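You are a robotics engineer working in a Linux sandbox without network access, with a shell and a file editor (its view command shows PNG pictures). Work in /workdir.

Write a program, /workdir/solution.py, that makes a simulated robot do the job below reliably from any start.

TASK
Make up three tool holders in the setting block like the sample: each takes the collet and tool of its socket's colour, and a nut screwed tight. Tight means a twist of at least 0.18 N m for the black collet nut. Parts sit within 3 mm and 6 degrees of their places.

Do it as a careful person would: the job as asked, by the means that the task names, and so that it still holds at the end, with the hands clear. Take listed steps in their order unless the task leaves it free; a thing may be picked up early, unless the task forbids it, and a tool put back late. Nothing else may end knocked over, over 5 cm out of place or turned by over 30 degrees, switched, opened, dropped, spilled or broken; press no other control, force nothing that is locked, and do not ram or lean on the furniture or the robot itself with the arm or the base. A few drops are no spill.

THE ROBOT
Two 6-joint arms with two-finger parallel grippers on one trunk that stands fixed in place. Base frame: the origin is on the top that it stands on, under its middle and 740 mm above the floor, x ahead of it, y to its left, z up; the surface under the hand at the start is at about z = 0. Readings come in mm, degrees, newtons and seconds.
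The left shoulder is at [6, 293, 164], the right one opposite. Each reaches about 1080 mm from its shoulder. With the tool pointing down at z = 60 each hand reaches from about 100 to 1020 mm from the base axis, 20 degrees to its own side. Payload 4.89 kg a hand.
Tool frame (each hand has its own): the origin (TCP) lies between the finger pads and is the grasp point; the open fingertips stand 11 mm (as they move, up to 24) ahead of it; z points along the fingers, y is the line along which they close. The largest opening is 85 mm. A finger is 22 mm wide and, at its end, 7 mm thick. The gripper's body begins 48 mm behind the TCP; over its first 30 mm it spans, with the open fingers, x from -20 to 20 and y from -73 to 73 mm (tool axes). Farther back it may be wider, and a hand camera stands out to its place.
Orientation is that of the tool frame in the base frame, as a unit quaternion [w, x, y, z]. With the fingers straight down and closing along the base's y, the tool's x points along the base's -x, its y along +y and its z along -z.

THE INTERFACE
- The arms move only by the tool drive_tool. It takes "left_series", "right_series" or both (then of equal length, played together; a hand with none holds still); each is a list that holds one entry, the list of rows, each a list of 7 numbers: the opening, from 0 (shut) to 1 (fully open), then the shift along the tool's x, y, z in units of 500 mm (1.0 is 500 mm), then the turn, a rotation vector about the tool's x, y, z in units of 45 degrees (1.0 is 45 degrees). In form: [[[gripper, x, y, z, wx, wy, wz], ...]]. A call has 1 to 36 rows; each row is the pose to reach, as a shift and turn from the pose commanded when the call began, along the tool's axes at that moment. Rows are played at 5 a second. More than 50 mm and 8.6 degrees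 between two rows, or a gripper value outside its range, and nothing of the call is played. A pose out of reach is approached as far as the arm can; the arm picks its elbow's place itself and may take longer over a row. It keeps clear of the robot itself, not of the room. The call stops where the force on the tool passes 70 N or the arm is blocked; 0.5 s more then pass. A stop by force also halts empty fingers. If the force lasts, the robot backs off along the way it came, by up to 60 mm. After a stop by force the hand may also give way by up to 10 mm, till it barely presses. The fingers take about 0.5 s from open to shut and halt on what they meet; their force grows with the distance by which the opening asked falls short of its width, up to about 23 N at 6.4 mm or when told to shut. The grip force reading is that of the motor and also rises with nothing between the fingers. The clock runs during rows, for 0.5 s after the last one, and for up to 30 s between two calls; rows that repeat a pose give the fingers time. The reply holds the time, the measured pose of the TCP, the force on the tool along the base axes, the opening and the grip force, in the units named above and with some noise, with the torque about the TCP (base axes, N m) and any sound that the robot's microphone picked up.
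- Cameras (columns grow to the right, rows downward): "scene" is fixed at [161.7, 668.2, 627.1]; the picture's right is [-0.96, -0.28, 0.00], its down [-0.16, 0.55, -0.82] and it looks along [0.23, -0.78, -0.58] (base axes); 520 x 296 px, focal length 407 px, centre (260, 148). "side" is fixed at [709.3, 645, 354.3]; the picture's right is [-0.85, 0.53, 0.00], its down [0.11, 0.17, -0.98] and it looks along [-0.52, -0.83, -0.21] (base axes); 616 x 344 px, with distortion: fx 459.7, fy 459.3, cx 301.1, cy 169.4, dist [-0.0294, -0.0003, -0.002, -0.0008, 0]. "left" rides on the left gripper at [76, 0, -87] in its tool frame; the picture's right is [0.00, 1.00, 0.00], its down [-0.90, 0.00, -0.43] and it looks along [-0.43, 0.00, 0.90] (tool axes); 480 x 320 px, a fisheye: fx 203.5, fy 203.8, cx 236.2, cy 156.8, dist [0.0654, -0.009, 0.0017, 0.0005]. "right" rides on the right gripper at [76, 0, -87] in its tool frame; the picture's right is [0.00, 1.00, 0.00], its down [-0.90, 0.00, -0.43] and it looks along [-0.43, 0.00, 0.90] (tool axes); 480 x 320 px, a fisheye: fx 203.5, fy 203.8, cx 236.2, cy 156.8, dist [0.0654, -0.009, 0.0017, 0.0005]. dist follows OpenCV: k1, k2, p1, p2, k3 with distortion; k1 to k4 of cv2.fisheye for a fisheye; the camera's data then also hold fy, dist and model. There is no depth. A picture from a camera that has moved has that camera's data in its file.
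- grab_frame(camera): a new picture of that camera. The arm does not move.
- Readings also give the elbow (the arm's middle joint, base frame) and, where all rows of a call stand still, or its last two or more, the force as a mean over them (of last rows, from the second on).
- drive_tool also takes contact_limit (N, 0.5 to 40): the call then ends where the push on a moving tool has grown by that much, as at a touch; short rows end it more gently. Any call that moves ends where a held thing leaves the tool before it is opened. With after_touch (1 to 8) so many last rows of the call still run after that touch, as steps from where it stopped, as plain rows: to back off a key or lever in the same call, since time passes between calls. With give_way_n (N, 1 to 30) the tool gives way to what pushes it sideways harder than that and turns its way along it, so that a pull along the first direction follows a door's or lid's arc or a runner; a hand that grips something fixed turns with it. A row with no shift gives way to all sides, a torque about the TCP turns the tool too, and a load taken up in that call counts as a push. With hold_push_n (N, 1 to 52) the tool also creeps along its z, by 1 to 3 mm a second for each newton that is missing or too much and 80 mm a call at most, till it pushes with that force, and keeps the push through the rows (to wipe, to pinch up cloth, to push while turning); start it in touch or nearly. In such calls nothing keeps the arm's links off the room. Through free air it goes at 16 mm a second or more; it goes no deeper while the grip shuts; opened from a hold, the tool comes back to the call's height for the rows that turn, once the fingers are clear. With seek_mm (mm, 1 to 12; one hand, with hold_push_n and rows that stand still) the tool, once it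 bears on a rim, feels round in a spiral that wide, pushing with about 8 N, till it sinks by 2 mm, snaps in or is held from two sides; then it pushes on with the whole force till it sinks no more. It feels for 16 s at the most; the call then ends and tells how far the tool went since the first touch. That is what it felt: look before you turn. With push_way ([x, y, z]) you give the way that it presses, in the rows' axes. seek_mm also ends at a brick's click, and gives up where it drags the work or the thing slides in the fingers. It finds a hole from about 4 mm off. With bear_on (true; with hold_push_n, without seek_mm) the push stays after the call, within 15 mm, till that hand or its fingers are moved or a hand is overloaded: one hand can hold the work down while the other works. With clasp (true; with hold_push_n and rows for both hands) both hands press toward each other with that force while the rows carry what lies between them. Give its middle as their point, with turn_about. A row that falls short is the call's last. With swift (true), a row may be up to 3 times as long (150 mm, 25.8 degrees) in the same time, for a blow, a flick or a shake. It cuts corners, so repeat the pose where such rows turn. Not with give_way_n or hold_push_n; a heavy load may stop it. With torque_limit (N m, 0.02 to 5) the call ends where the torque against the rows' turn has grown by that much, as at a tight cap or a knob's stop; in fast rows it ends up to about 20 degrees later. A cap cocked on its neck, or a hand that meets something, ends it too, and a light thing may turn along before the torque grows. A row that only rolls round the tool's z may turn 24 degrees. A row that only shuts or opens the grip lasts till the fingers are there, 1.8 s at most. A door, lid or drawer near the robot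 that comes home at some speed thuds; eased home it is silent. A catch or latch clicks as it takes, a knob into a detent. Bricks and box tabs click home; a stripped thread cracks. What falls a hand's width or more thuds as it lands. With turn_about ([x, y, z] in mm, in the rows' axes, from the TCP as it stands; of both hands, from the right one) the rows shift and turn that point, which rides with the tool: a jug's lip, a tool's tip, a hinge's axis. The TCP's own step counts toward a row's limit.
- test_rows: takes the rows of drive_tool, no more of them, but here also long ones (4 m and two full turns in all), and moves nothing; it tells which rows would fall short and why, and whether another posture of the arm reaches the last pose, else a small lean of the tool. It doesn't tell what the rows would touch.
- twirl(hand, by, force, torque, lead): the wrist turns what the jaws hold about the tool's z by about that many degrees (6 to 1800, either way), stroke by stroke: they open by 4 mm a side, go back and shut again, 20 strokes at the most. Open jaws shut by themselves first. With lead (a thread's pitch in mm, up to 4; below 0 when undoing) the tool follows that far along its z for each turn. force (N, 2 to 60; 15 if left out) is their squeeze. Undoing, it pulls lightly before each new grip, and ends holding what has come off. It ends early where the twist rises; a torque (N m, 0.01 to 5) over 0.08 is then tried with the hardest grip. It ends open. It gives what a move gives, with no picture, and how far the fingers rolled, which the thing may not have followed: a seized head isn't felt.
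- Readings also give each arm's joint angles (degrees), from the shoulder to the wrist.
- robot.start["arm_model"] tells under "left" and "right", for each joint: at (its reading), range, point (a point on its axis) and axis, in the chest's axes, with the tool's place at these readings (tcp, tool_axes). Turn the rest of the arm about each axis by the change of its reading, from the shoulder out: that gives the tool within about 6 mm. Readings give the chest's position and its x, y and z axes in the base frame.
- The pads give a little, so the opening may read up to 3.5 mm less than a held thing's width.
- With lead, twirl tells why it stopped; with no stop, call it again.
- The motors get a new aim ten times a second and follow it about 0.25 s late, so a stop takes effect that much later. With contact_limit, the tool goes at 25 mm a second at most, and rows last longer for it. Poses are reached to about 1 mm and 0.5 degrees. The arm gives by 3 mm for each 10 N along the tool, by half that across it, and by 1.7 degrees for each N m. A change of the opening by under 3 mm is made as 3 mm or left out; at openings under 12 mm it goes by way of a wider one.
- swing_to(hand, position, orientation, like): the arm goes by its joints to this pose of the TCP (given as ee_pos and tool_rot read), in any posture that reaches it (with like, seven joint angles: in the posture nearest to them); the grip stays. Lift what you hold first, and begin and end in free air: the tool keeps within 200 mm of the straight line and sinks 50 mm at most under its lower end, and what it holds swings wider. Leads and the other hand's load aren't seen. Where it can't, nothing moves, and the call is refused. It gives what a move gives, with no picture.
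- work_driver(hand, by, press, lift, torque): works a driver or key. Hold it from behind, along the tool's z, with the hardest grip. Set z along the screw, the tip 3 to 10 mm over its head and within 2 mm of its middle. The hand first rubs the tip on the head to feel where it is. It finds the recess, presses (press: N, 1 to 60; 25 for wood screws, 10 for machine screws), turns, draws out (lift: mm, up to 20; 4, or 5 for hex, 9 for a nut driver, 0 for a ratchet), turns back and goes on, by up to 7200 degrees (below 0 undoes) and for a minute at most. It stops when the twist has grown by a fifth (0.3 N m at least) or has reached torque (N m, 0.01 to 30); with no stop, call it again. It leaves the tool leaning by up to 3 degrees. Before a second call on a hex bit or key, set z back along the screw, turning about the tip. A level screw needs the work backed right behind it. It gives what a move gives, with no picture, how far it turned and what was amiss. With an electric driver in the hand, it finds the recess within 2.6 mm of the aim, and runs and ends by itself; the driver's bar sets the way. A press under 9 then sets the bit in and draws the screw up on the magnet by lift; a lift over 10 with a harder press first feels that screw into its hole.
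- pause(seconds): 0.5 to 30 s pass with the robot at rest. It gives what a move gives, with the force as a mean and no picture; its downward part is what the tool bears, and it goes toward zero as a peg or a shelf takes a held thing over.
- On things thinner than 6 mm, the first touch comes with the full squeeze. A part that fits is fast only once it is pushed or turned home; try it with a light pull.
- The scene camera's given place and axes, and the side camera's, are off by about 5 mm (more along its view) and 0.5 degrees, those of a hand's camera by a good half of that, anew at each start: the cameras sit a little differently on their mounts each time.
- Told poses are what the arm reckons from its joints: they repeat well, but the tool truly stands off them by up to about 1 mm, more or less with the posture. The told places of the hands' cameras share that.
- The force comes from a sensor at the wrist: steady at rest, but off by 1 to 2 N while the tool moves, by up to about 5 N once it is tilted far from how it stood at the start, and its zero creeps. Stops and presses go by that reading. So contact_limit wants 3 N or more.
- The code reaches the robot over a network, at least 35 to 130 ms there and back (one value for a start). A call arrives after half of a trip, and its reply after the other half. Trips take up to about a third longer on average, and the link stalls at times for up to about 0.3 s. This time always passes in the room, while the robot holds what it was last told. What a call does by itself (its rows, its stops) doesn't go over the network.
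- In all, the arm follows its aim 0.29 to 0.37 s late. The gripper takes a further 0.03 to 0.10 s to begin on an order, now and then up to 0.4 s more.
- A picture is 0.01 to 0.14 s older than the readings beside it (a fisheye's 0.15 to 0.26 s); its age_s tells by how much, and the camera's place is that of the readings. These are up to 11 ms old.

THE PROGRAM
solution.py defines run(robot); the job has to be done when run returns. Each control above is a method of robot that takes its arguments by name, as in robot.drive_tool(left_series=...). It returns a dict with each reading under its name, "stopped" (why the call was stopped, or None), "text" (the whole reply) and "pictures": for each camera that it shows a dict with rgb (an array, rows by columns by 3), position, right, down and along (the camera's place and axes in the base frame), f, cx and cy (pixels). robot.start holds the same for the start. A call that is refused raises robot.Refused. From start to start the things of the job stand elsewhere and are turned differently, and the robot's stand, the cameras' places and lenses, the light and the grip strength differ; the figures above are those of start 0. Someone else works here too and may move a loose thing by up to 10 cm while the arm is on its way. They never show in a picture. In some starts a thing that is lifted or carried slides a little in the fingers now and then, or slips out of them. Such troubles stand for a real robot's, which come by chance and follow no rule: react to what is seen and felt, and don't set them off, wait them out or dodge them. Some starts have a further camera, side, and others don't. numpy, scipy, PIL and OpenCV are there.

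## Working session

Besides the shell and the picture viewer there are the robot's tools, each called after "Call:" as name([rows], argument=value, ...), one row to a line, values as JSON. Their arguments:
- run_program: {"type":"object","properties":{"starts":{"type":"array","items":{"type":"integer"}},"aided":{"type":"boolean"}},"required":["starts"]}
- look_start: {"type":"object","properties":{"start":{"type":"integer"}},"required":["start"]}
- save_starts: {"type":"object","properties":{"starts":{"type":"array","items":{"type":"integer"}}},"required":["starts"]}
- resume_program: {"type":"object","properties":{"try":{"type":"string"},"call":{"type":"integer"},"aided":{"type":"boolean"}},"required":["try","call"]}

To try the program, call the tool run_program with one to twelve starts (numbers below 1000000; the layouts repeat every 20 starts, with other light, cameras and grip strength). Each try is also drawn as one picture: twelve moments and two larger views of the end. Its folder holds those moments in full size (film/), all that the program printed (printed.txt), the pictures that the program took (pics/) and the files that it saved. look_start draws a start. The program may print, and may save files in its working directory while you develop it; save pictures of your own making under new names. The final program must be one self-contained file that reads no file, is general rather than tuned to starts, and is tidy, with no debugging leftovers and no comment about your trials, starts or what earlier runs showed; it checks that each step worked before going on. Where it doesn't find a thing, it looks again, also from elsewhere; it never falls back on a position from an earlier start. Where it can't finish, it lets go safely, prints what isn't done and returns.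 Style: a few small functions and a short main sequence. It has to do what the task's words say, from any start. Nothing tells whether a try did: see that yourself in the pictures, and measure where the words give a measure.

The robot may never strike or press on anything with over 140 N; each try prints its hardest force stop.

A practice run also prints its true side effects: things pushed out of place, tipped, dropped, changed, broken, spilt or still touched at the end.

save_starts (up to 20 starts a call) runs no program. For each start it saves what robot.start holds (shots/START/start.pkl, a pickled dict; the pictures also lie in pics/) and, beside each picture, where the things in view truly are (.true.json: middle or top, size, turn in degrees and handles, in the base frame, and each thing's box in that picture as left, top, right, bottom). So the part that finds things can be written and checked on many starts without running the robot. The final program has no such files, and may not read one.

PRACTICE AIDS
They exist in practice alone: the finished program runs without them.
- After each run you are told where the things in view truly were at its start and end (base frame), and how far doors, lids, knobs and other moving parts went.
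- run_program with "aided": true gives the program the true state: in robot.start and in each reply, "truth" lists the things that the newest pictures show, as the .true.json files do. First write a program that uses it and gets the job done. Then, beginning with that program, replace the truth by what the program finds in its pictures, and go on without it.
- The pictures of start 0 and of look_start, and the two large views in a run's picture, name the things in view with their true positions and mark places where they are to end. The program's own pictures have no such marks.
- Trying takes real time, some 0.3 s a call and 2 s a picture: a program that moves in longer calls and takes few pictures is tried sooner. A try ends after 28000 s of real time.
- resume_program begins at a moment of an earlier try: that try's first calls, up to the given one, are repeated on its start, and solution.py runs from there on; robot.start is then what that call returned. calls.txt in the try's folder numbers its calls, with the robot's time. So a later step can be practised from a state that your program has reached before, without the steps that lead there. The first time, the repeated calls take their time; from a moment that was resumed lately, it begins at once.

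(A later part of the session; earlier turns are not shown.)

View /workdir/v/a.png

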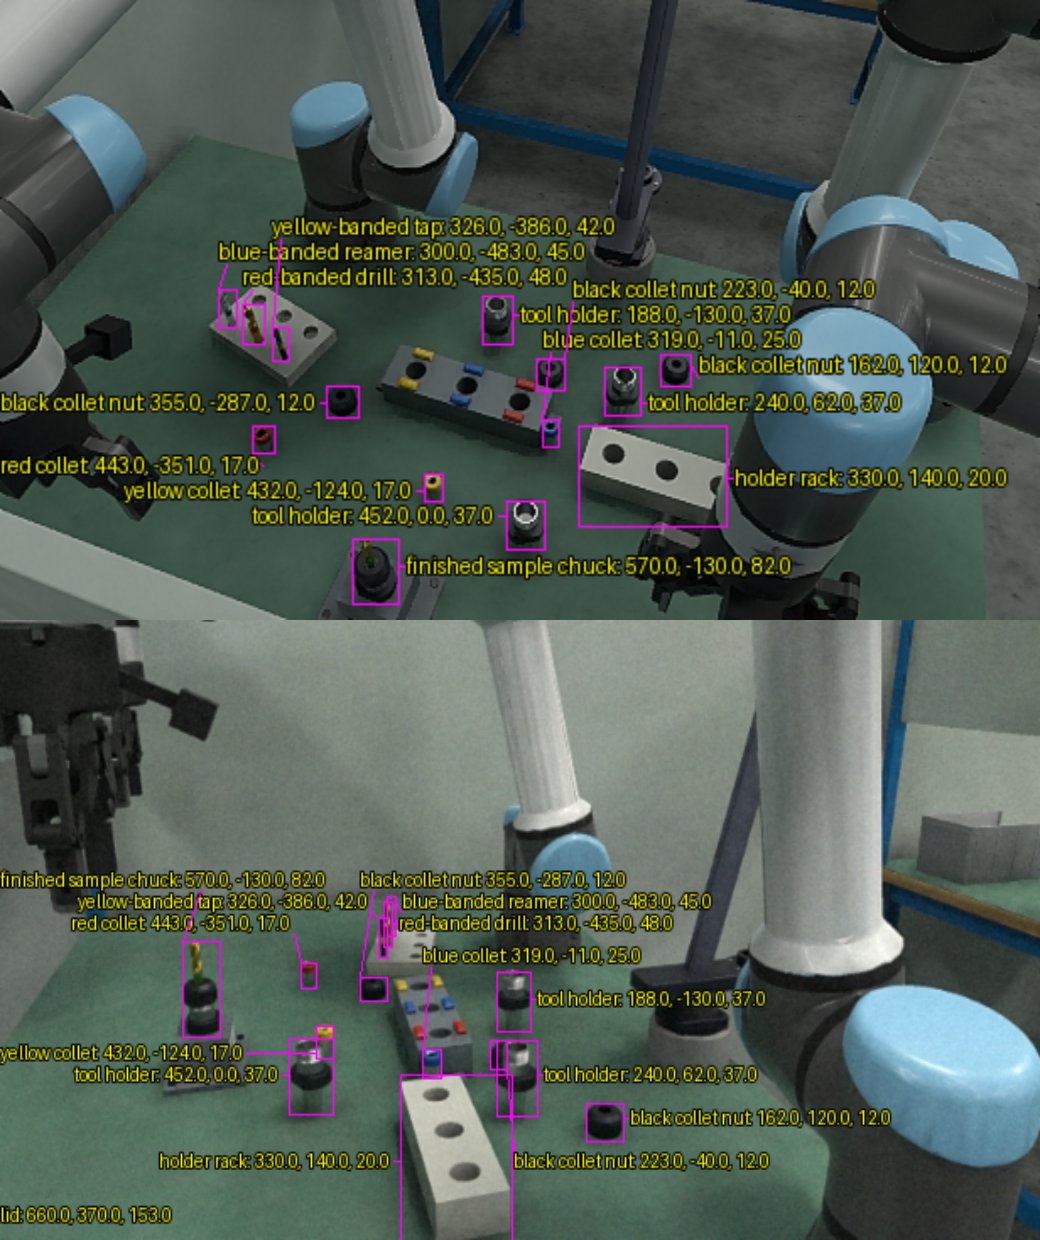

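```bash
cd /workdir; cat > lib0.py <<'E'
import numpy as np, cv2, pickle, time
from scipy.spatial.transform import Rotation as Rot

def down(yaw=0.0, tilt=0.0):
    """tool pointing down; yaw about base z; tilt about tool y"""
    return Rot.from_euler('z', yaw, degrees=True).as_matrix() @ np.diag([-1., 1, -1]) @ Rot.from_euler('y', tilt, degrees=True).as_matrix()

class Bot:
    def __init__(s, robot):
        s.robot = robot; s.last = robot.start; s.n = 0
        s.grip = {h: min(1., robot.start[h + '_grip_width'] / 85) for h in ('left', 'right')}
        s.shots = []
    def pose(s, h):
        w, x, y, z = s.last[h + '_tool_rot']
        return np.array(s.last[h + '_ee_pos'], float), Rot.from_quat([x, y, z, w]).as_matrix()
    def call(s, name, **k):
        t = time.time()
        r = getattr(s.robot, name)(**k)
        s.dt = time.time() - t
        if 'left_ee_pos' in r: s.last = r
        return r
    def rows(s, h, p, R=None, grip=None, step=45., hold=0):
        p0, R0 = s.pose(h)
        R = R0 if R is None else R
        p = p0 if p is None else np.array(p, float)
        if grip is not None: s.grip[h] = grip
        d = R0.T @ (p - p0); w = Rot.from_matrix(R0.T @ R).as_rotvec(degrees=True)
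        n = int(max(1, np.ceil(np.linalg.norm(d) / step), np.ceil(np.linalg.norm(w) / 8)))
        ts = [(i + 1) / n for i in range(n)] + [1] * hold
        return [[float(s.grip[h]), *map(float, d * t / 500), *map(float, w * t / 45)] for t in ts]
    def move(s, h, p=None, R=None, grip=None, step=45., hold=0, **k):
        while True:
            rows = s.rows(h, p, R, grip, step, hold)
            r = s.call('drive_tool', **{h + '_series': [rows[:36]]}, **k)
            if len(rows) <= 36 or r['stopped']: break
        if r['stopped']: print('stopped', r['stopped'])
        return r
    def show(s, h, tag=''):
        L = s.last
        p, R = s.pose(h)
        print(tag, 't', L['clock'], 'p', p, 'z', R[:, 2].round(3), 'yaw %.1f' % np.degrees(np.arctan2(-R[0, 1], R[1, 1])), 'F', L[h + '_wrist_force'], 'M', L[h + '_moment'], 'w', L[h + '_grip_width'], 'gf', L[h + '_grip_force'], L.get('stopped') or '')
    def snap(s, h, tag=''):
        r = s.call('grab_frame', camera=h)
        pic = dict(r['pictures'][h]); pic['tag'] = tag; pic['cam'] = h; pic['truth'] = r.get('truth')
        if h in ('left', 'right'): pic['pose'] = s.pose(h); pic['width'] = s.last[h + '_grip_width']
        s.shots.append(pic)
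        return pic
    def save(s):
        pickle.dump(s.shots, open('shots.pkl', 'wb'))
E
cat > e1.py <<'E'
def run(robot):
    b = Bot(robot)
    r = b.move('left', [400, 500, 350], down(0)); print(b.dt, list(r.keys()), list(r['pictures'])); print(r['text'])
    h = 'right'
    def view(target, yaw, tilt, dist, tag):
        R = down(yaw, tilt)
        along = R @ np.array([-0.43, 0, 0.90]); along /= np.linalg.norm(along)
        cam = np.array(target, float) - R @ np.array([-0.25, 0, 0.97]) * dist
        p = cam - R @ np.array([76, 0, -87.])
        p0, _ = b.pose(h)
        b.move(h, [p0[0], p0[1], max(p0[2], 190)])
        b.move(h, [p[0], p[1], max(p[2], 190)], R)
        b.move(h, p, R, hold=1); b.show(h, tag)
        b.snap(h, tag); print(b.dt)
    view([330, -180, 40], 0, 0, 280, 'block far')
    print(b.last['text'])
    view([320, -180, 40], 0, 0, 140, 'block')
    view([320, -120, 40], 0, 0, 125, 'block red')
    view([254, -472, 50], 70, 0, 170, 'tools')
    view([412, -465, 12], 0, 0, 130, 'nut')
    view([408, -137, 17], 90, 0, 140, 'collet')
    view([424, 32, 21], 0, 0, 160, 'lying')
    view([212, 118, 37], 90, 0, 160, 'holder')
    view([570, -180, 90], 0, -35, 190, 'sample')
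    b.save()
E
cat lib0.py e1.py > solution.py
```

```text
(no output)
```

Call:
run_program(starts=[0], aided=true)

```text
start 0: the program ran to its end; ended at 49 s after 37 calls; force stops 0; side effects: none; picture: runs/004_start0/film.png
truly, at the start (base frame, mm): tool holder middle [158.0, -120.0, 37.0], turned -144.0 degrees; red collet middle [199.0, -239.0, 17.0], turned -118.0 degrees; red-banded drill middle [254.0, -472.0, 48.0], turned -107.0 degrees; tool holder middle [212.0, 118.0, 37.0], turned 57.0 degrees; blue collet middle [408.0, -137.0, 17.0], turned 36.0 degrees; blue-banded reamer middle [240.0, -520.0, 45.0], turned -107.0 degrees; tool holder middle [424.0, 32.0, 21.0], turned 42.0 degrees; yellow collet middle [257.0, -336.0, 17.0], turned 100.0 degrees; yellow-banded tap middle [269.0, -424.0, 42.0], turned -107.0 degrees; black collet nut middle [412.0, -465.0, 12.0], turned -139.0 degrees; black collet nut middle [473.0, -315.0, 12.0], turned 98.0 degrees; black collet nut middle [429.0, -8.0, 12.0], turned -95.0 degrees; lid middle [660.0, 320.0, 153.0], turned -90.0 degrees; finished sample chuck middle [570.0, -180.0, 82.0], turned -90.0 degrees; holder rack middle [372.0, 133.0, 20.0], turned -106.0 degrees; penetrating oil can middle [660.0, 320.0, 81.0], turned -90.0 degrees
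truly, at the end (base frame, mm): tool holder middle [158.0, -120.0, 37.0], turned -144.0 degrees; red collet middle [199.0, -239.0, 17.0], turned -118.0 degrees; red-banded drill middle [254.0, -472.0, 48.0], turned -107.0 degrees; tool holder middle [212.0, 118.0, 37.0], turned 57.0 degrees; blue collet middle [408.0, -137.0, 17.0], turned 36.0 degrees; blue-banded reamer middle [240.0, -520.0, 45.0], turned -107.0 degrees; tool holder middle [424.0, 32.0, 21.0], turned 42.0 degrees; yellow collet middle [257.0, -336.0, 17.0], turned 100.0 degrees; yellow-banded tap middle [269.0, -424.0, 42.0], turned -107.0 degrees; black collet nut middle [412.0, -465.0, 12.0], turned -139.0 degrees; black collet nut middle [473.0, -315.0, 12.0], turned 98.0 degrees; black collet nut middle [429.0, -8.0, 12.0], turned -95.0 degrees; finished sample chuck middle [570.0, -180.0, 82.0], turned -90.0 degrees; lid middle [660.0, 320.0, 153.0], turned -90.0 degrees; holder rack middle [372.0, 133.0, 20.0], turned -106.0 degrees; penetrating oil can middle [660.0, 320.0, 81.0], turned -90.0 degrees
.2]
right_tool_rot: [0.0, 0.001, 1.0, 0.0]
right_wrist_force: [-0.1, -0.3, -0.4]
right_moment: [0.05, -0.02, 0.01]
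right_grip_width: 85.2
right_grip_force: 0.1
right_joint angles: [-28.1, -17.0, 0.0, 102.4, 85.4, 90.0, -28.0]
right_elbow: [-46.0, -354.9, 569.9]
left joints allow a turn about the tool's z of: [140.0, -210.0]
chest position: [0.0, -0.0, 164.0]
chest axes: [[1.0, 0.0001, 0.0], [-0.0001, 1.0, 0.0], [0.0, 0.0, 1.0]]
block far t 7.4 p [ 336.3 -180.7  224.4] z [ 0.  0. -1.] yaw -0.1 F [-0.7, -0.2, -0.2] M [0.01, -0.11, 0.01] w 85.2 gf 0.1 
1.095921277999878
clock: 7.4
left_ee_pos: [399.4, 499.7, 349.6]
left_tool_rot: [0.0, 0.0, 1.0, 0.0]
left_wrist_force: [0.5, -0.4, 0.7]
left_moment: [0.07, 0.07, 0.0]
left_grip_width: 85.2
left_grip_force: 0.0
left_joint angles: [-35.8, -23.3, 0.0, 107.8, 84.5, 90.0, -35.8]
left_elbow: [-71.9, 316.0, 553.9]
right_ee_pos: [336.3, -180.7, 224.4]
right_tool_rot: [0.0, 0.001, 1.0, 0.0]
right_wrist_force: [-0.7, -0.2, -0.2]
right_moment: [0.01, -0.11, 0.01]
right_grip_width: 85.2
right_grip_force: 0.1
right_joint angles: [19.4, -19.1, 0.0, 123.7, 104.6, 90.0, 19.5]
right_elbow: [-74.0, -460.1, 565.9]
right joints allow a turn about the tool's z of: [150.0, -190.0]
chest position: [0.0, -0.0, 164.0]
chest axes: [[1.0, 0.0, 0.0], [0.0, 1.0, 0.0], [0.0, 0.0, 1.0]]
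block t 10.8 p [ 361.2 -179.6   89.1] z [ 0.002  0.    -1.   ] yaw -0.0 F [-1.0, -0.4, 0.6] M [0.05, -0.13, 0.03] w 85.2 gf 0.0 
1.0621562004089355
block red t 14.8 p [ 364.3 -119.6   74.3] z [ 0.     0.002 -1.   ] yaw -0.0 F [0.2, -0.8, 0.4] M [0.09, 0.02, 0.02] w 85.2 gf 0.1 
0.9717612266540527
tools t 19.8 p [ 265.7 -441.5  132.1] z [-0.004 -0.001 -1.   ] yaw 70.0 F [-0.4, 0.2, -0.2] M [-0.04, -0.06, 0.02] w 85.2 gf 0.0 
1.2866201400756836
nut t 25.2 p [ 454.6 -464.8   51.8] z [ 0.    -0.004 -1.   ] yaw 0.3 F [-0.7, -0.6, 0.7] M [0.08, -0.08, 0.02] w 85.2 gf 0.2 
1.2442357540130615
collet t 31.4 p [408.4 -96.5  65.2] z [-0.003  0.006 -1.   ] yaw 89.8 F [-0.3, -0.4, 0.1] M [0.04, -0.03, 0.02] w 85.2 gf 0.0 
1.276228427886963
lying t 37.4 p [459.5  31.8  88.9] z [-0.004  0.002 -1.   ] yaw -0.1 F [-0.1, -0.7, 0.2] M [0.08, -0.01, 0.02] w 85.2 gf 0.1 
1.2190806865692139
holder t 43.3 p [211.9 154.4 105.3] z [ 0.     0.003 -1.   ] yaw 89.8 F [-0.4, 0.5, -0.3] M [-0.08, -0.06, 0.0] w 85.2 gf 0.0 
1.2700793743133545
sample t 48.7 p [ 537.5 -180.   186.1] z [ 0.578 -0.006 -0.816] yaw -0.1 F [-1.5, -0.3, 0.1] M [0.06, -0.17, -0.02] w 85.2 gf 0.0 
1.6007475852966309
```

```bash
cd /workdir; ls -R runs/004_start0 | head -70; head -c 2500 runs/004_start0/printed.txt; head -20 runs/004_start0/calls.txt
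cat > sheet.py <<'E'
import sys,pickle,cv2,numpy as np
def sheet(ims,out,cols=2,scale=2):
    ims=[cv2.resize(i,None,fx=scale,fy=scale,interpolation=cv2.INTER_CUBIC) for i in ims]
    H=max(i.shape[0] for i in ims);W=max(i.shape[1] for i in ims)
    ims=[np.pad(i,((0,H-i.shape[0]),(0,W-i.shape[1]),(0,0))) for i in ims]
    while len(ims)%cols: ims.append(np.zeros_like(ims[0]))
    cv2.imwrite(out,np.vstack([np.hstack(ims[j:j+cols]) for j in range(0,len(ims),cols)]))
if __name__=='__main__':
    S=pickle.load(open(sys.argv[1]+'/shots.pkl','rb'))
    idx=eval(sys.argv[2]); cols=int(sys.argv[3]); sc=float(sys.argv[4])
    sheet([S[i]['rgb'][...,::-1].copy() for i in idx],sys.argv[5] if len(sys.argv)>5 else 'v/a.png',cols,sc)
E
python3 sheet.py runs/004_start0 'range(4)' 2 2 v/a.png; python3 sheet.py runs/004_start0 'range(4,9)' 2 2 v/b.png
```

```text
runs/004_start0:
calls.txt
film
film.png
pics
printed.txt
shots.pkl
solution.py

runs/004_start0/film:
00_0s.png
01_6s.png
02_12s.png
03_12s.png
04_19s.png
05_25s.png
06_31s.png
07_37s.png
08_43s.png
09_43s.png
10_49s.png
11_49s.png

runs/004_start0/pics:
000_left.json
000_left.png
000_right.json
000_right.png
000_scene.json
000_scene.png
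000_side.json
000_side.png
006_right.json
006_right.png
010_right.json
010_right.png
015_right.json
015_right.png
020_right.json
020_right.png
025_right.json
025_right.png
030_right.json
030_right.png
035_right.json
035_right.png
040_right.json
040_right.png
045_right.json
045_right.png
1.8478953838348389 ['stopped', 'text', 'clock', 'left_ee_pos', 'left_tool_rot', 'left_wrist_force', 'left_moment', 'left_grip_width', 'left_grip_force', 'left_joint angles', 'left_elbow', 'right_ee_pos', 'right_tool_rot', 'right_wrist_force', 'right_moment', 'right_grip_width', 'right_grip_force', 'right_joint angles', 'right_elbow', "left joints allow a turn about the tool's z of", 'chest position', 'chest axes', 'truth', 'pictures'] []
clock: 2.9
left_ee_pos: [399.0, 499.6, 349.4]
left_tool_rot: [0.001, 0.0, 1.0, -0.002]
left_wrist_force: [0.5, -0.3, 0.5]
left_moment: [0.06, 0.06, 0.0]
left_grip_width: 85.2
left_grip_force: 0.1
left_joint angles: [-36.0, -23.4, 0.0, 107.9, 84.5, 89.7, -36.1]
left_elbow: [-72.0, 314.9, 554.0]
right_ee_pos: [446.5, -474.3, 360.2]
right_tool_rot: [0.0, 0.001, 1.0, 0.0]
right_wrist_force: [-0.1, -0.3, -0.4]
right_moment: [0.05, -0.02, 0.01]
right_grip_width: 85.2
right_grip_force: 0.1
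right_joint angles: [-28.1, -17.0, 0.0, 102.4, 85.4, 90.0, -28.0]
right_elbow: [-46.0, -354.9, 569.9]
left joints allow a turn about the tool's z of: [140.0, -210.0]
chest position: [0.0, -0.0, 164.0]
chest axes: [[1.0, 0.0001, 0.0], [-0.0001, 1.0, 0.0], [0.0, 0.0, 1.0]]
block far t 7.4 p [ 336.3 -180.7  224.4] z [ 0.  0. -1.] yaw -0.1 F [-0.7, -0.2, -0.2] M [0.01, -0.11, 0.01] w 85.2 gf 0.1 
1.095921277999878
clock: 7.4
left_ee_pos: [399.4, 499.7, 349.6]
left_tool_rot: [0.0, 0.0, 1.0, 0.0]
left_wrist_force: [0.5, -0.4, 0.7]
left_moment: [0.07, 0.07, 0.0]
left_grip_width: 85.2
left_grip_force: 0.0
left_joint angles: [-35.8, -23.3, 0.0, 107.8, 84.5, 90.0, -35.8]
left_elbow: [-71.9, 316.0, 553.9]
right_ee_pos: [336.3, -180.7, 224.4]
right_tool_rot: [0.0, 0.001, 1.0, 0.0]
right_wrist_force: [-0.7, -0.2, -0.2]
right_moment: [0.01, -0.11, 0.01]
right_grip_width: 85.2
right_grip_force: 0.1
right_joint angles: [19.4, -19.1, 0.0, 123.7, 104.6, 90.0, 19.5]
right_elbow: [-74.0, -460.1, 565.9]
right joints allow a turn about the tool's z of: [150.0, -190.0]
chest position: [0.0, -0.0, 164.0]
chest axes: [[1.0, 0.0, 0.0], [0.0, 1.0, 0.0], [0.0, 0.0, 1.0]]
block t 10.8 p [ 361.2 -179.6   89.1] z [ 0.002  0.    -1.   ] yaw -0.0 F [-1.0, -0.4, 0.6] M [0.05, -0.13, 0.03] w 85.2 gf 0.0 
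1.0621562004089355
block red t 14.8 p [ 364.3 -119.6   74.3] z [ 0.     0.002 -1.   ] yaw -0.0 F [0.2, -0.8, 0.4] M [0.09, 0.02, 0.02] w 85.2 gf 0.1 
0.9717612266540527
tools t 19.8 p [ 265.7 -441.5  132.1] z [-0.004 -0.001 -1.   ] yaw 70.0 F [-0.4, 0.2, -0.2] M [-0.04, -0.06, 01 2.9 s drive_tool
2 3.8 s drive_tool
3 6.3 s drive_tool
4 7.4 s drive_tool
5 7.5 s grab_frame
6 8.4 s drive_tool
7 9.3 s drive_tool
8 10.8 s drive_tool
9 10.9 s grab_frame
10 12.2 s drive_tool
11 13.3 s drive_tool
12 14.8 s drive_tool
13 14.9 s grab_frame
14 16.2 s drive_tool
15 18.7 s drive_tool
16 19.8 s drive_tool
17 19.9 s grab_frame
18 21.0 s drive_tool
19 23.5 s drive_tool
20 25.2 s drive_tool
```

View /workdir/v/a.png

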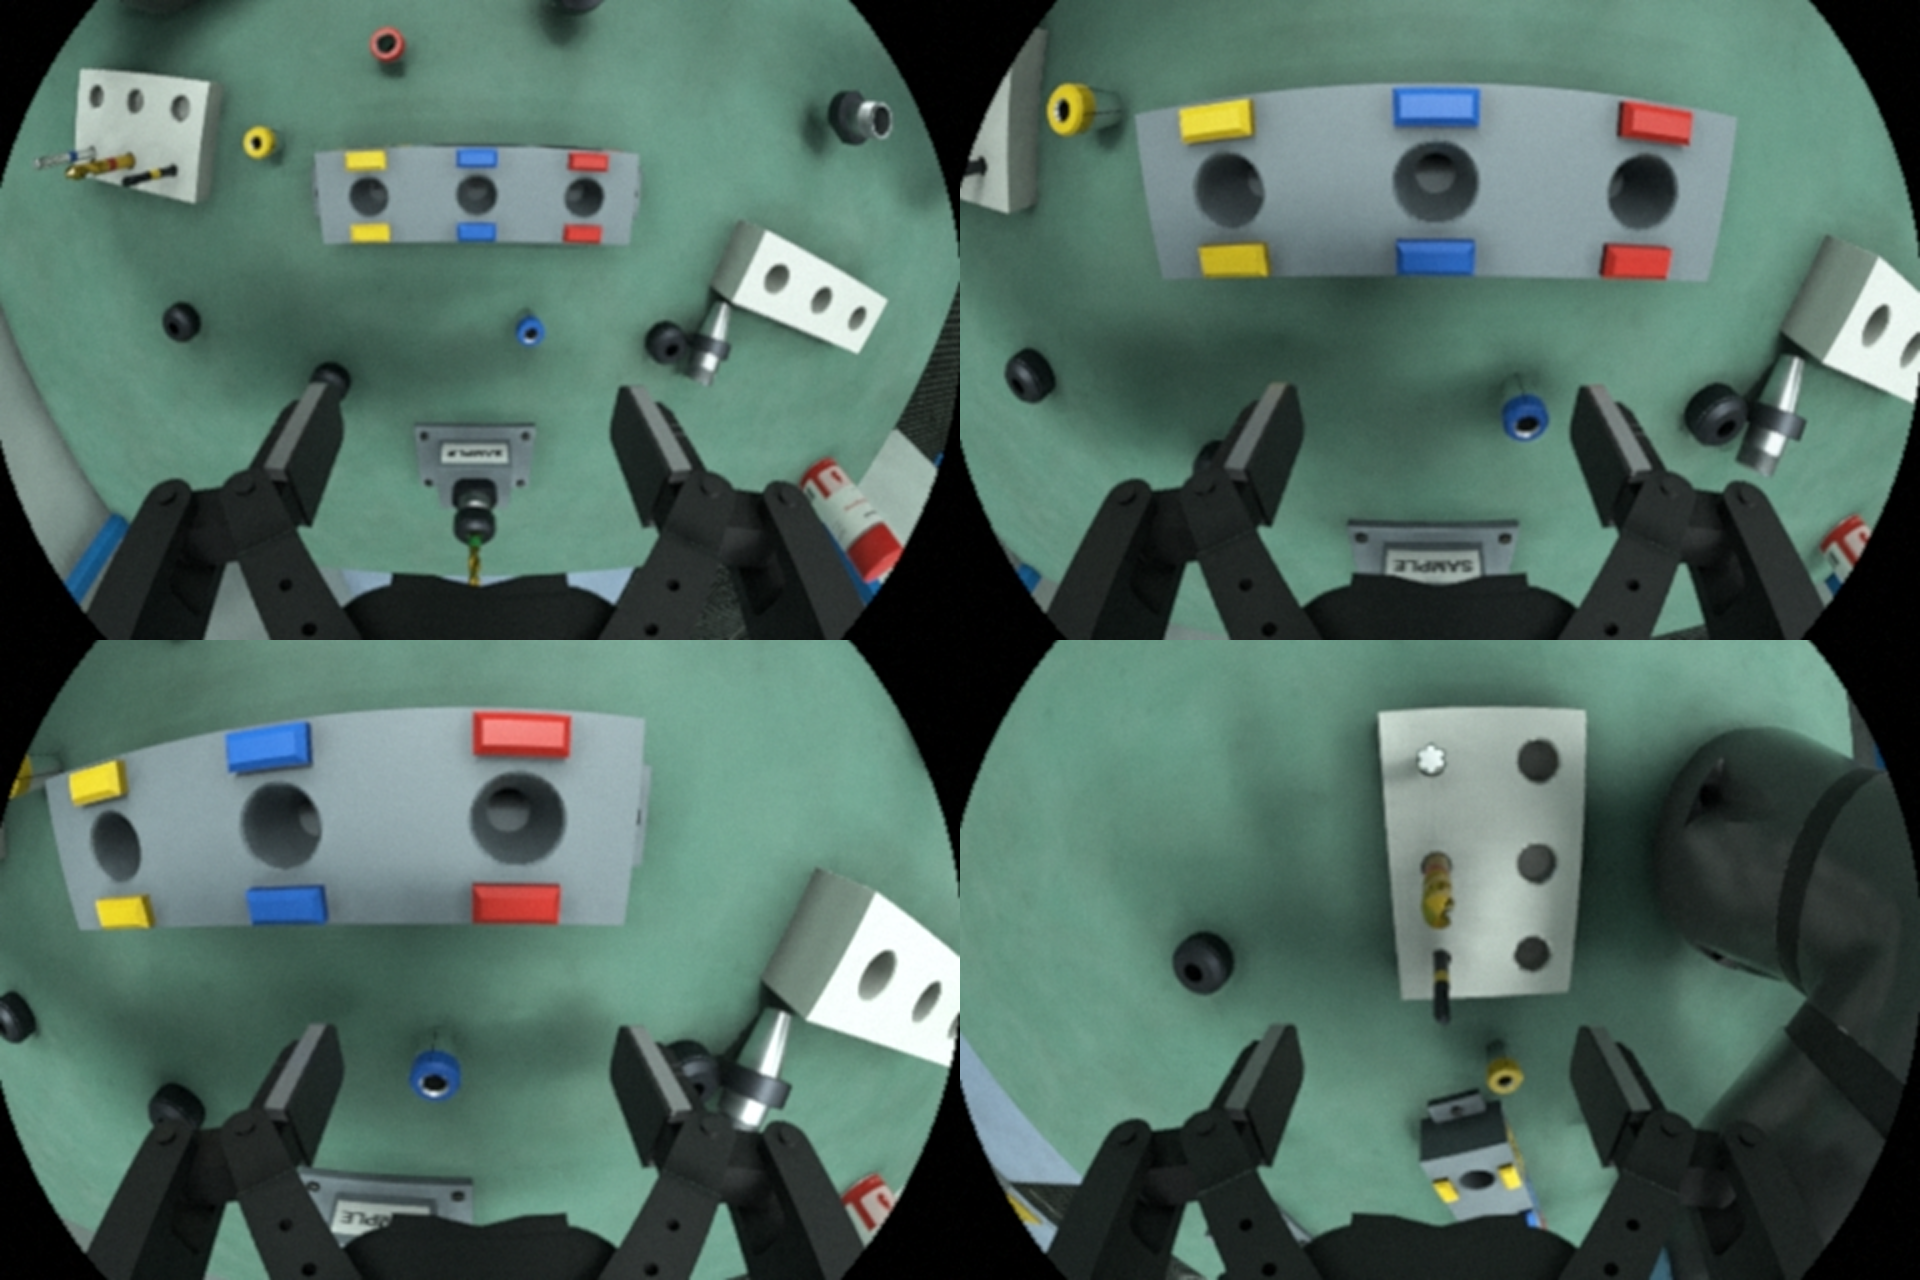

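View /workdir/v/b.png

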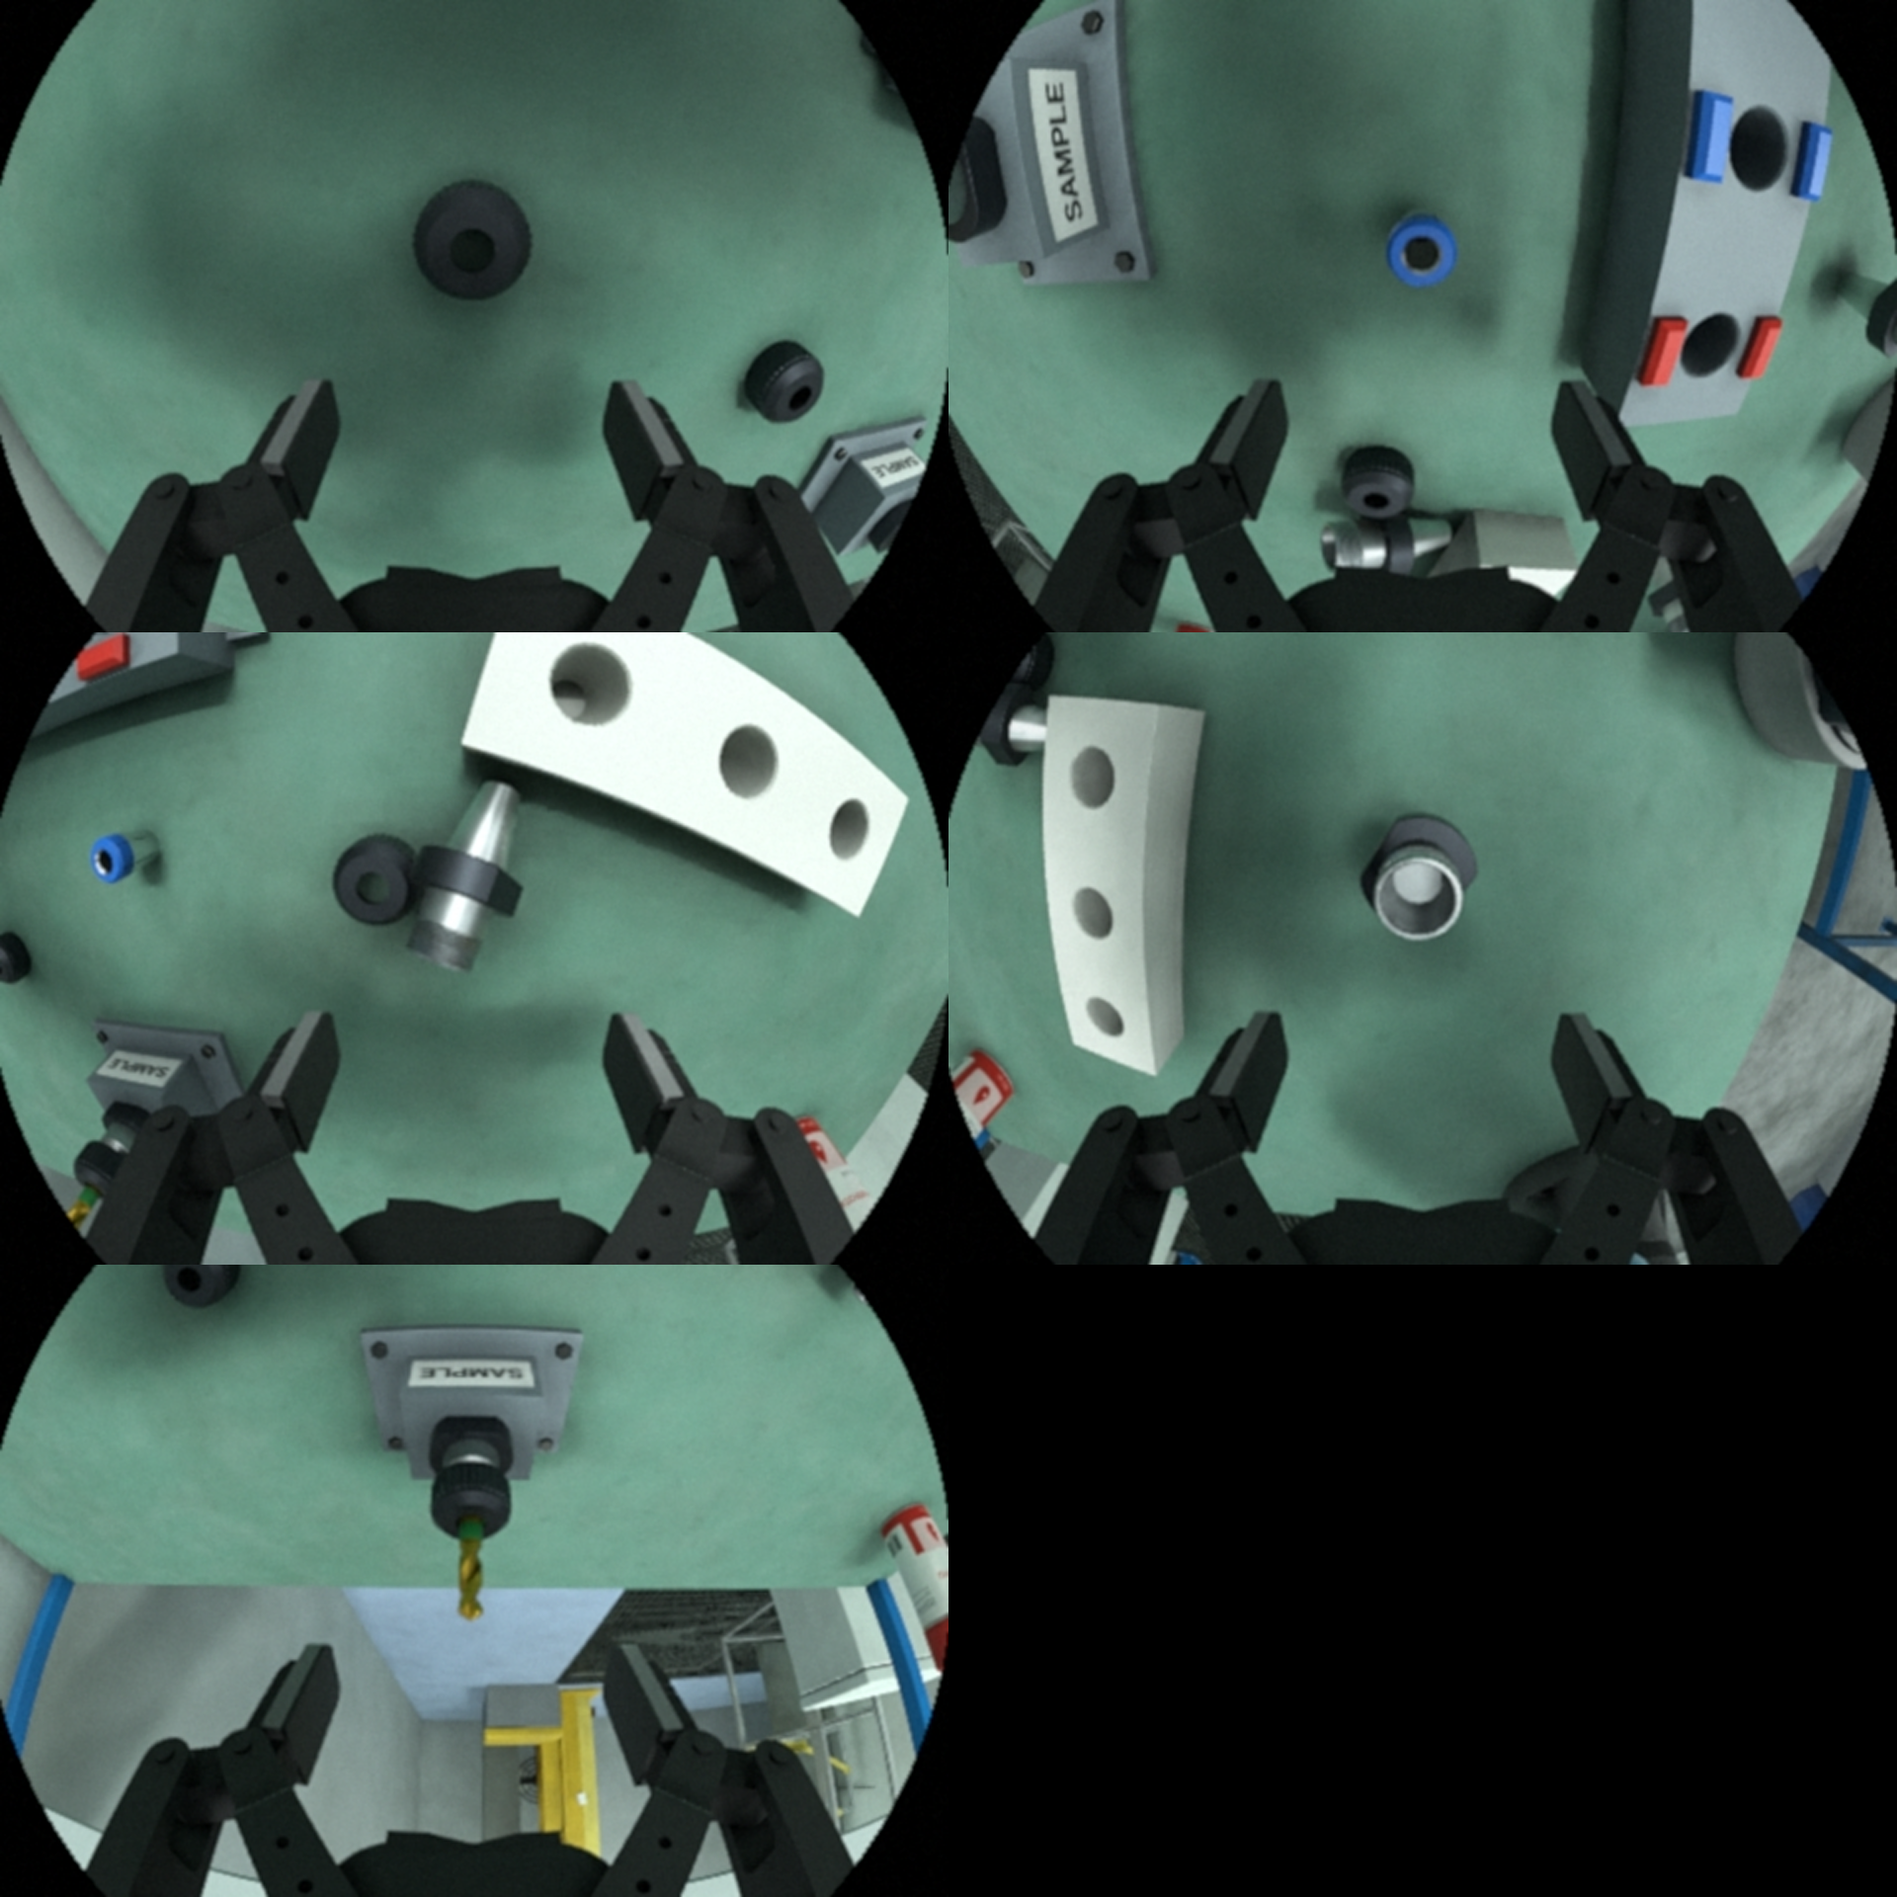

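```bash
cd /workdir; cat > cam0.py <<'E'
import numpy as np, cv2
def axes(pic): return np.array([pic['right'],pic['down'],pic['along']],float).T
def project(pic,P):
    q=(np.asarray(P,float)-pic['position'])@axes(pic)
    if pic.get('model')=='fisheye':
        r=np.hypot(q[...,0],q[...,1])+1e-9; th=np.arctan2(r,q[...,2]); k=pic['dist']; t2=th*th
        s=th*(1+t2*(k[0]+t2*(k[1]+t2*(k[2]+t2*k[3]))))/r
    else: s=1/q[...,2]
    return np.stack([pic['cx']+pic['f']*s*q[...,0],pic['cy']+pic.get('fy',pic['f'])*s*q[...,1]],-1)
def ray(pic,uv):
    uv=np.asarray(uv,float)
    x=(uv[...,0]-pic['cx'])/pic['f']; y=(uv[...,1]-pic['cy'])/pic['fy']; d=np.hypot(x,y)+1e-9; th=d.copy(); k=pic['dist']
    for _ in range(12):
        t2=th*th; th=d/(1+t2*(k[0]+t2*(k[1]+t2*(k[2]+t2*k[3]))))
    return np.stack([np.sin(th)*x/d,np.sin(th)*y/d,np.cos(th)],-1)@axes(pic).T
def plane(pic,o,u,v,half,res,grid=10):
    a=np.arange(-half[0],half[0]+1e-6,res); b=np.arange(-half[1],half[1]+1e-6,res)
    A,B=np.meshgrid(a,b)
    P=np.asarray(o,float)+A[...,None]*np.asarray(u,float)+B[...,None]*np.asarray(v,float)
    uv=project(pic,P).astype(np.float32)
    im=cv2.remap(pic['rgb'][...,::-1].copy(),uv[...,0],uv[...,1],cv2.INTER_CUBIC)
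    if grid:
        for g in np.arange(-(half[0]//grid)*grid,half[0]+1,grid):
            for k in np.arange(-(half[1]//grid)*grid,half[1]+1,grid):
                c=(int(round((g+half[0])/res)),int(round((k+half[1])/res)))
                cv2.circle(im,c,2 if g==0 or k==0 else 1,(255,0,255),-1)
    return im
E
python3 - <<'E'
import pickle
from cam0 import *
from sheet import sheet
S=pickle.load(open('runs/004_start0/shots.pkl','rb'))
sheet([plane(S[i],[320,-180,40],[0,1,0],[1,0,0],(130,50),0.15) for i in (0,1,2)],'v/a.png',1,1)
print([t['name'] for t in S[1]['truth']]); print(S[1].keys())
E
```

```text
['tool holder', 'red collet', 'red-banded drill', 'tool holder', 'blue collet', 'blue-banded reamer', 'tool holder', 'yellow collet', 'yellow-banded tap', 'black collet nut', 'black collet nut', 'black collet nut', 'finished sample chuck', 'holder rack', 'tool stand', 'lid']
dict_keys(['position', 'right', 'down', 'along', 'f', 'cx', 'cy', 'fy', 'dist', 'model', 'age_s', 'rgb', 'tag', 'cam', 'truth', 'pose', 'width'])
```

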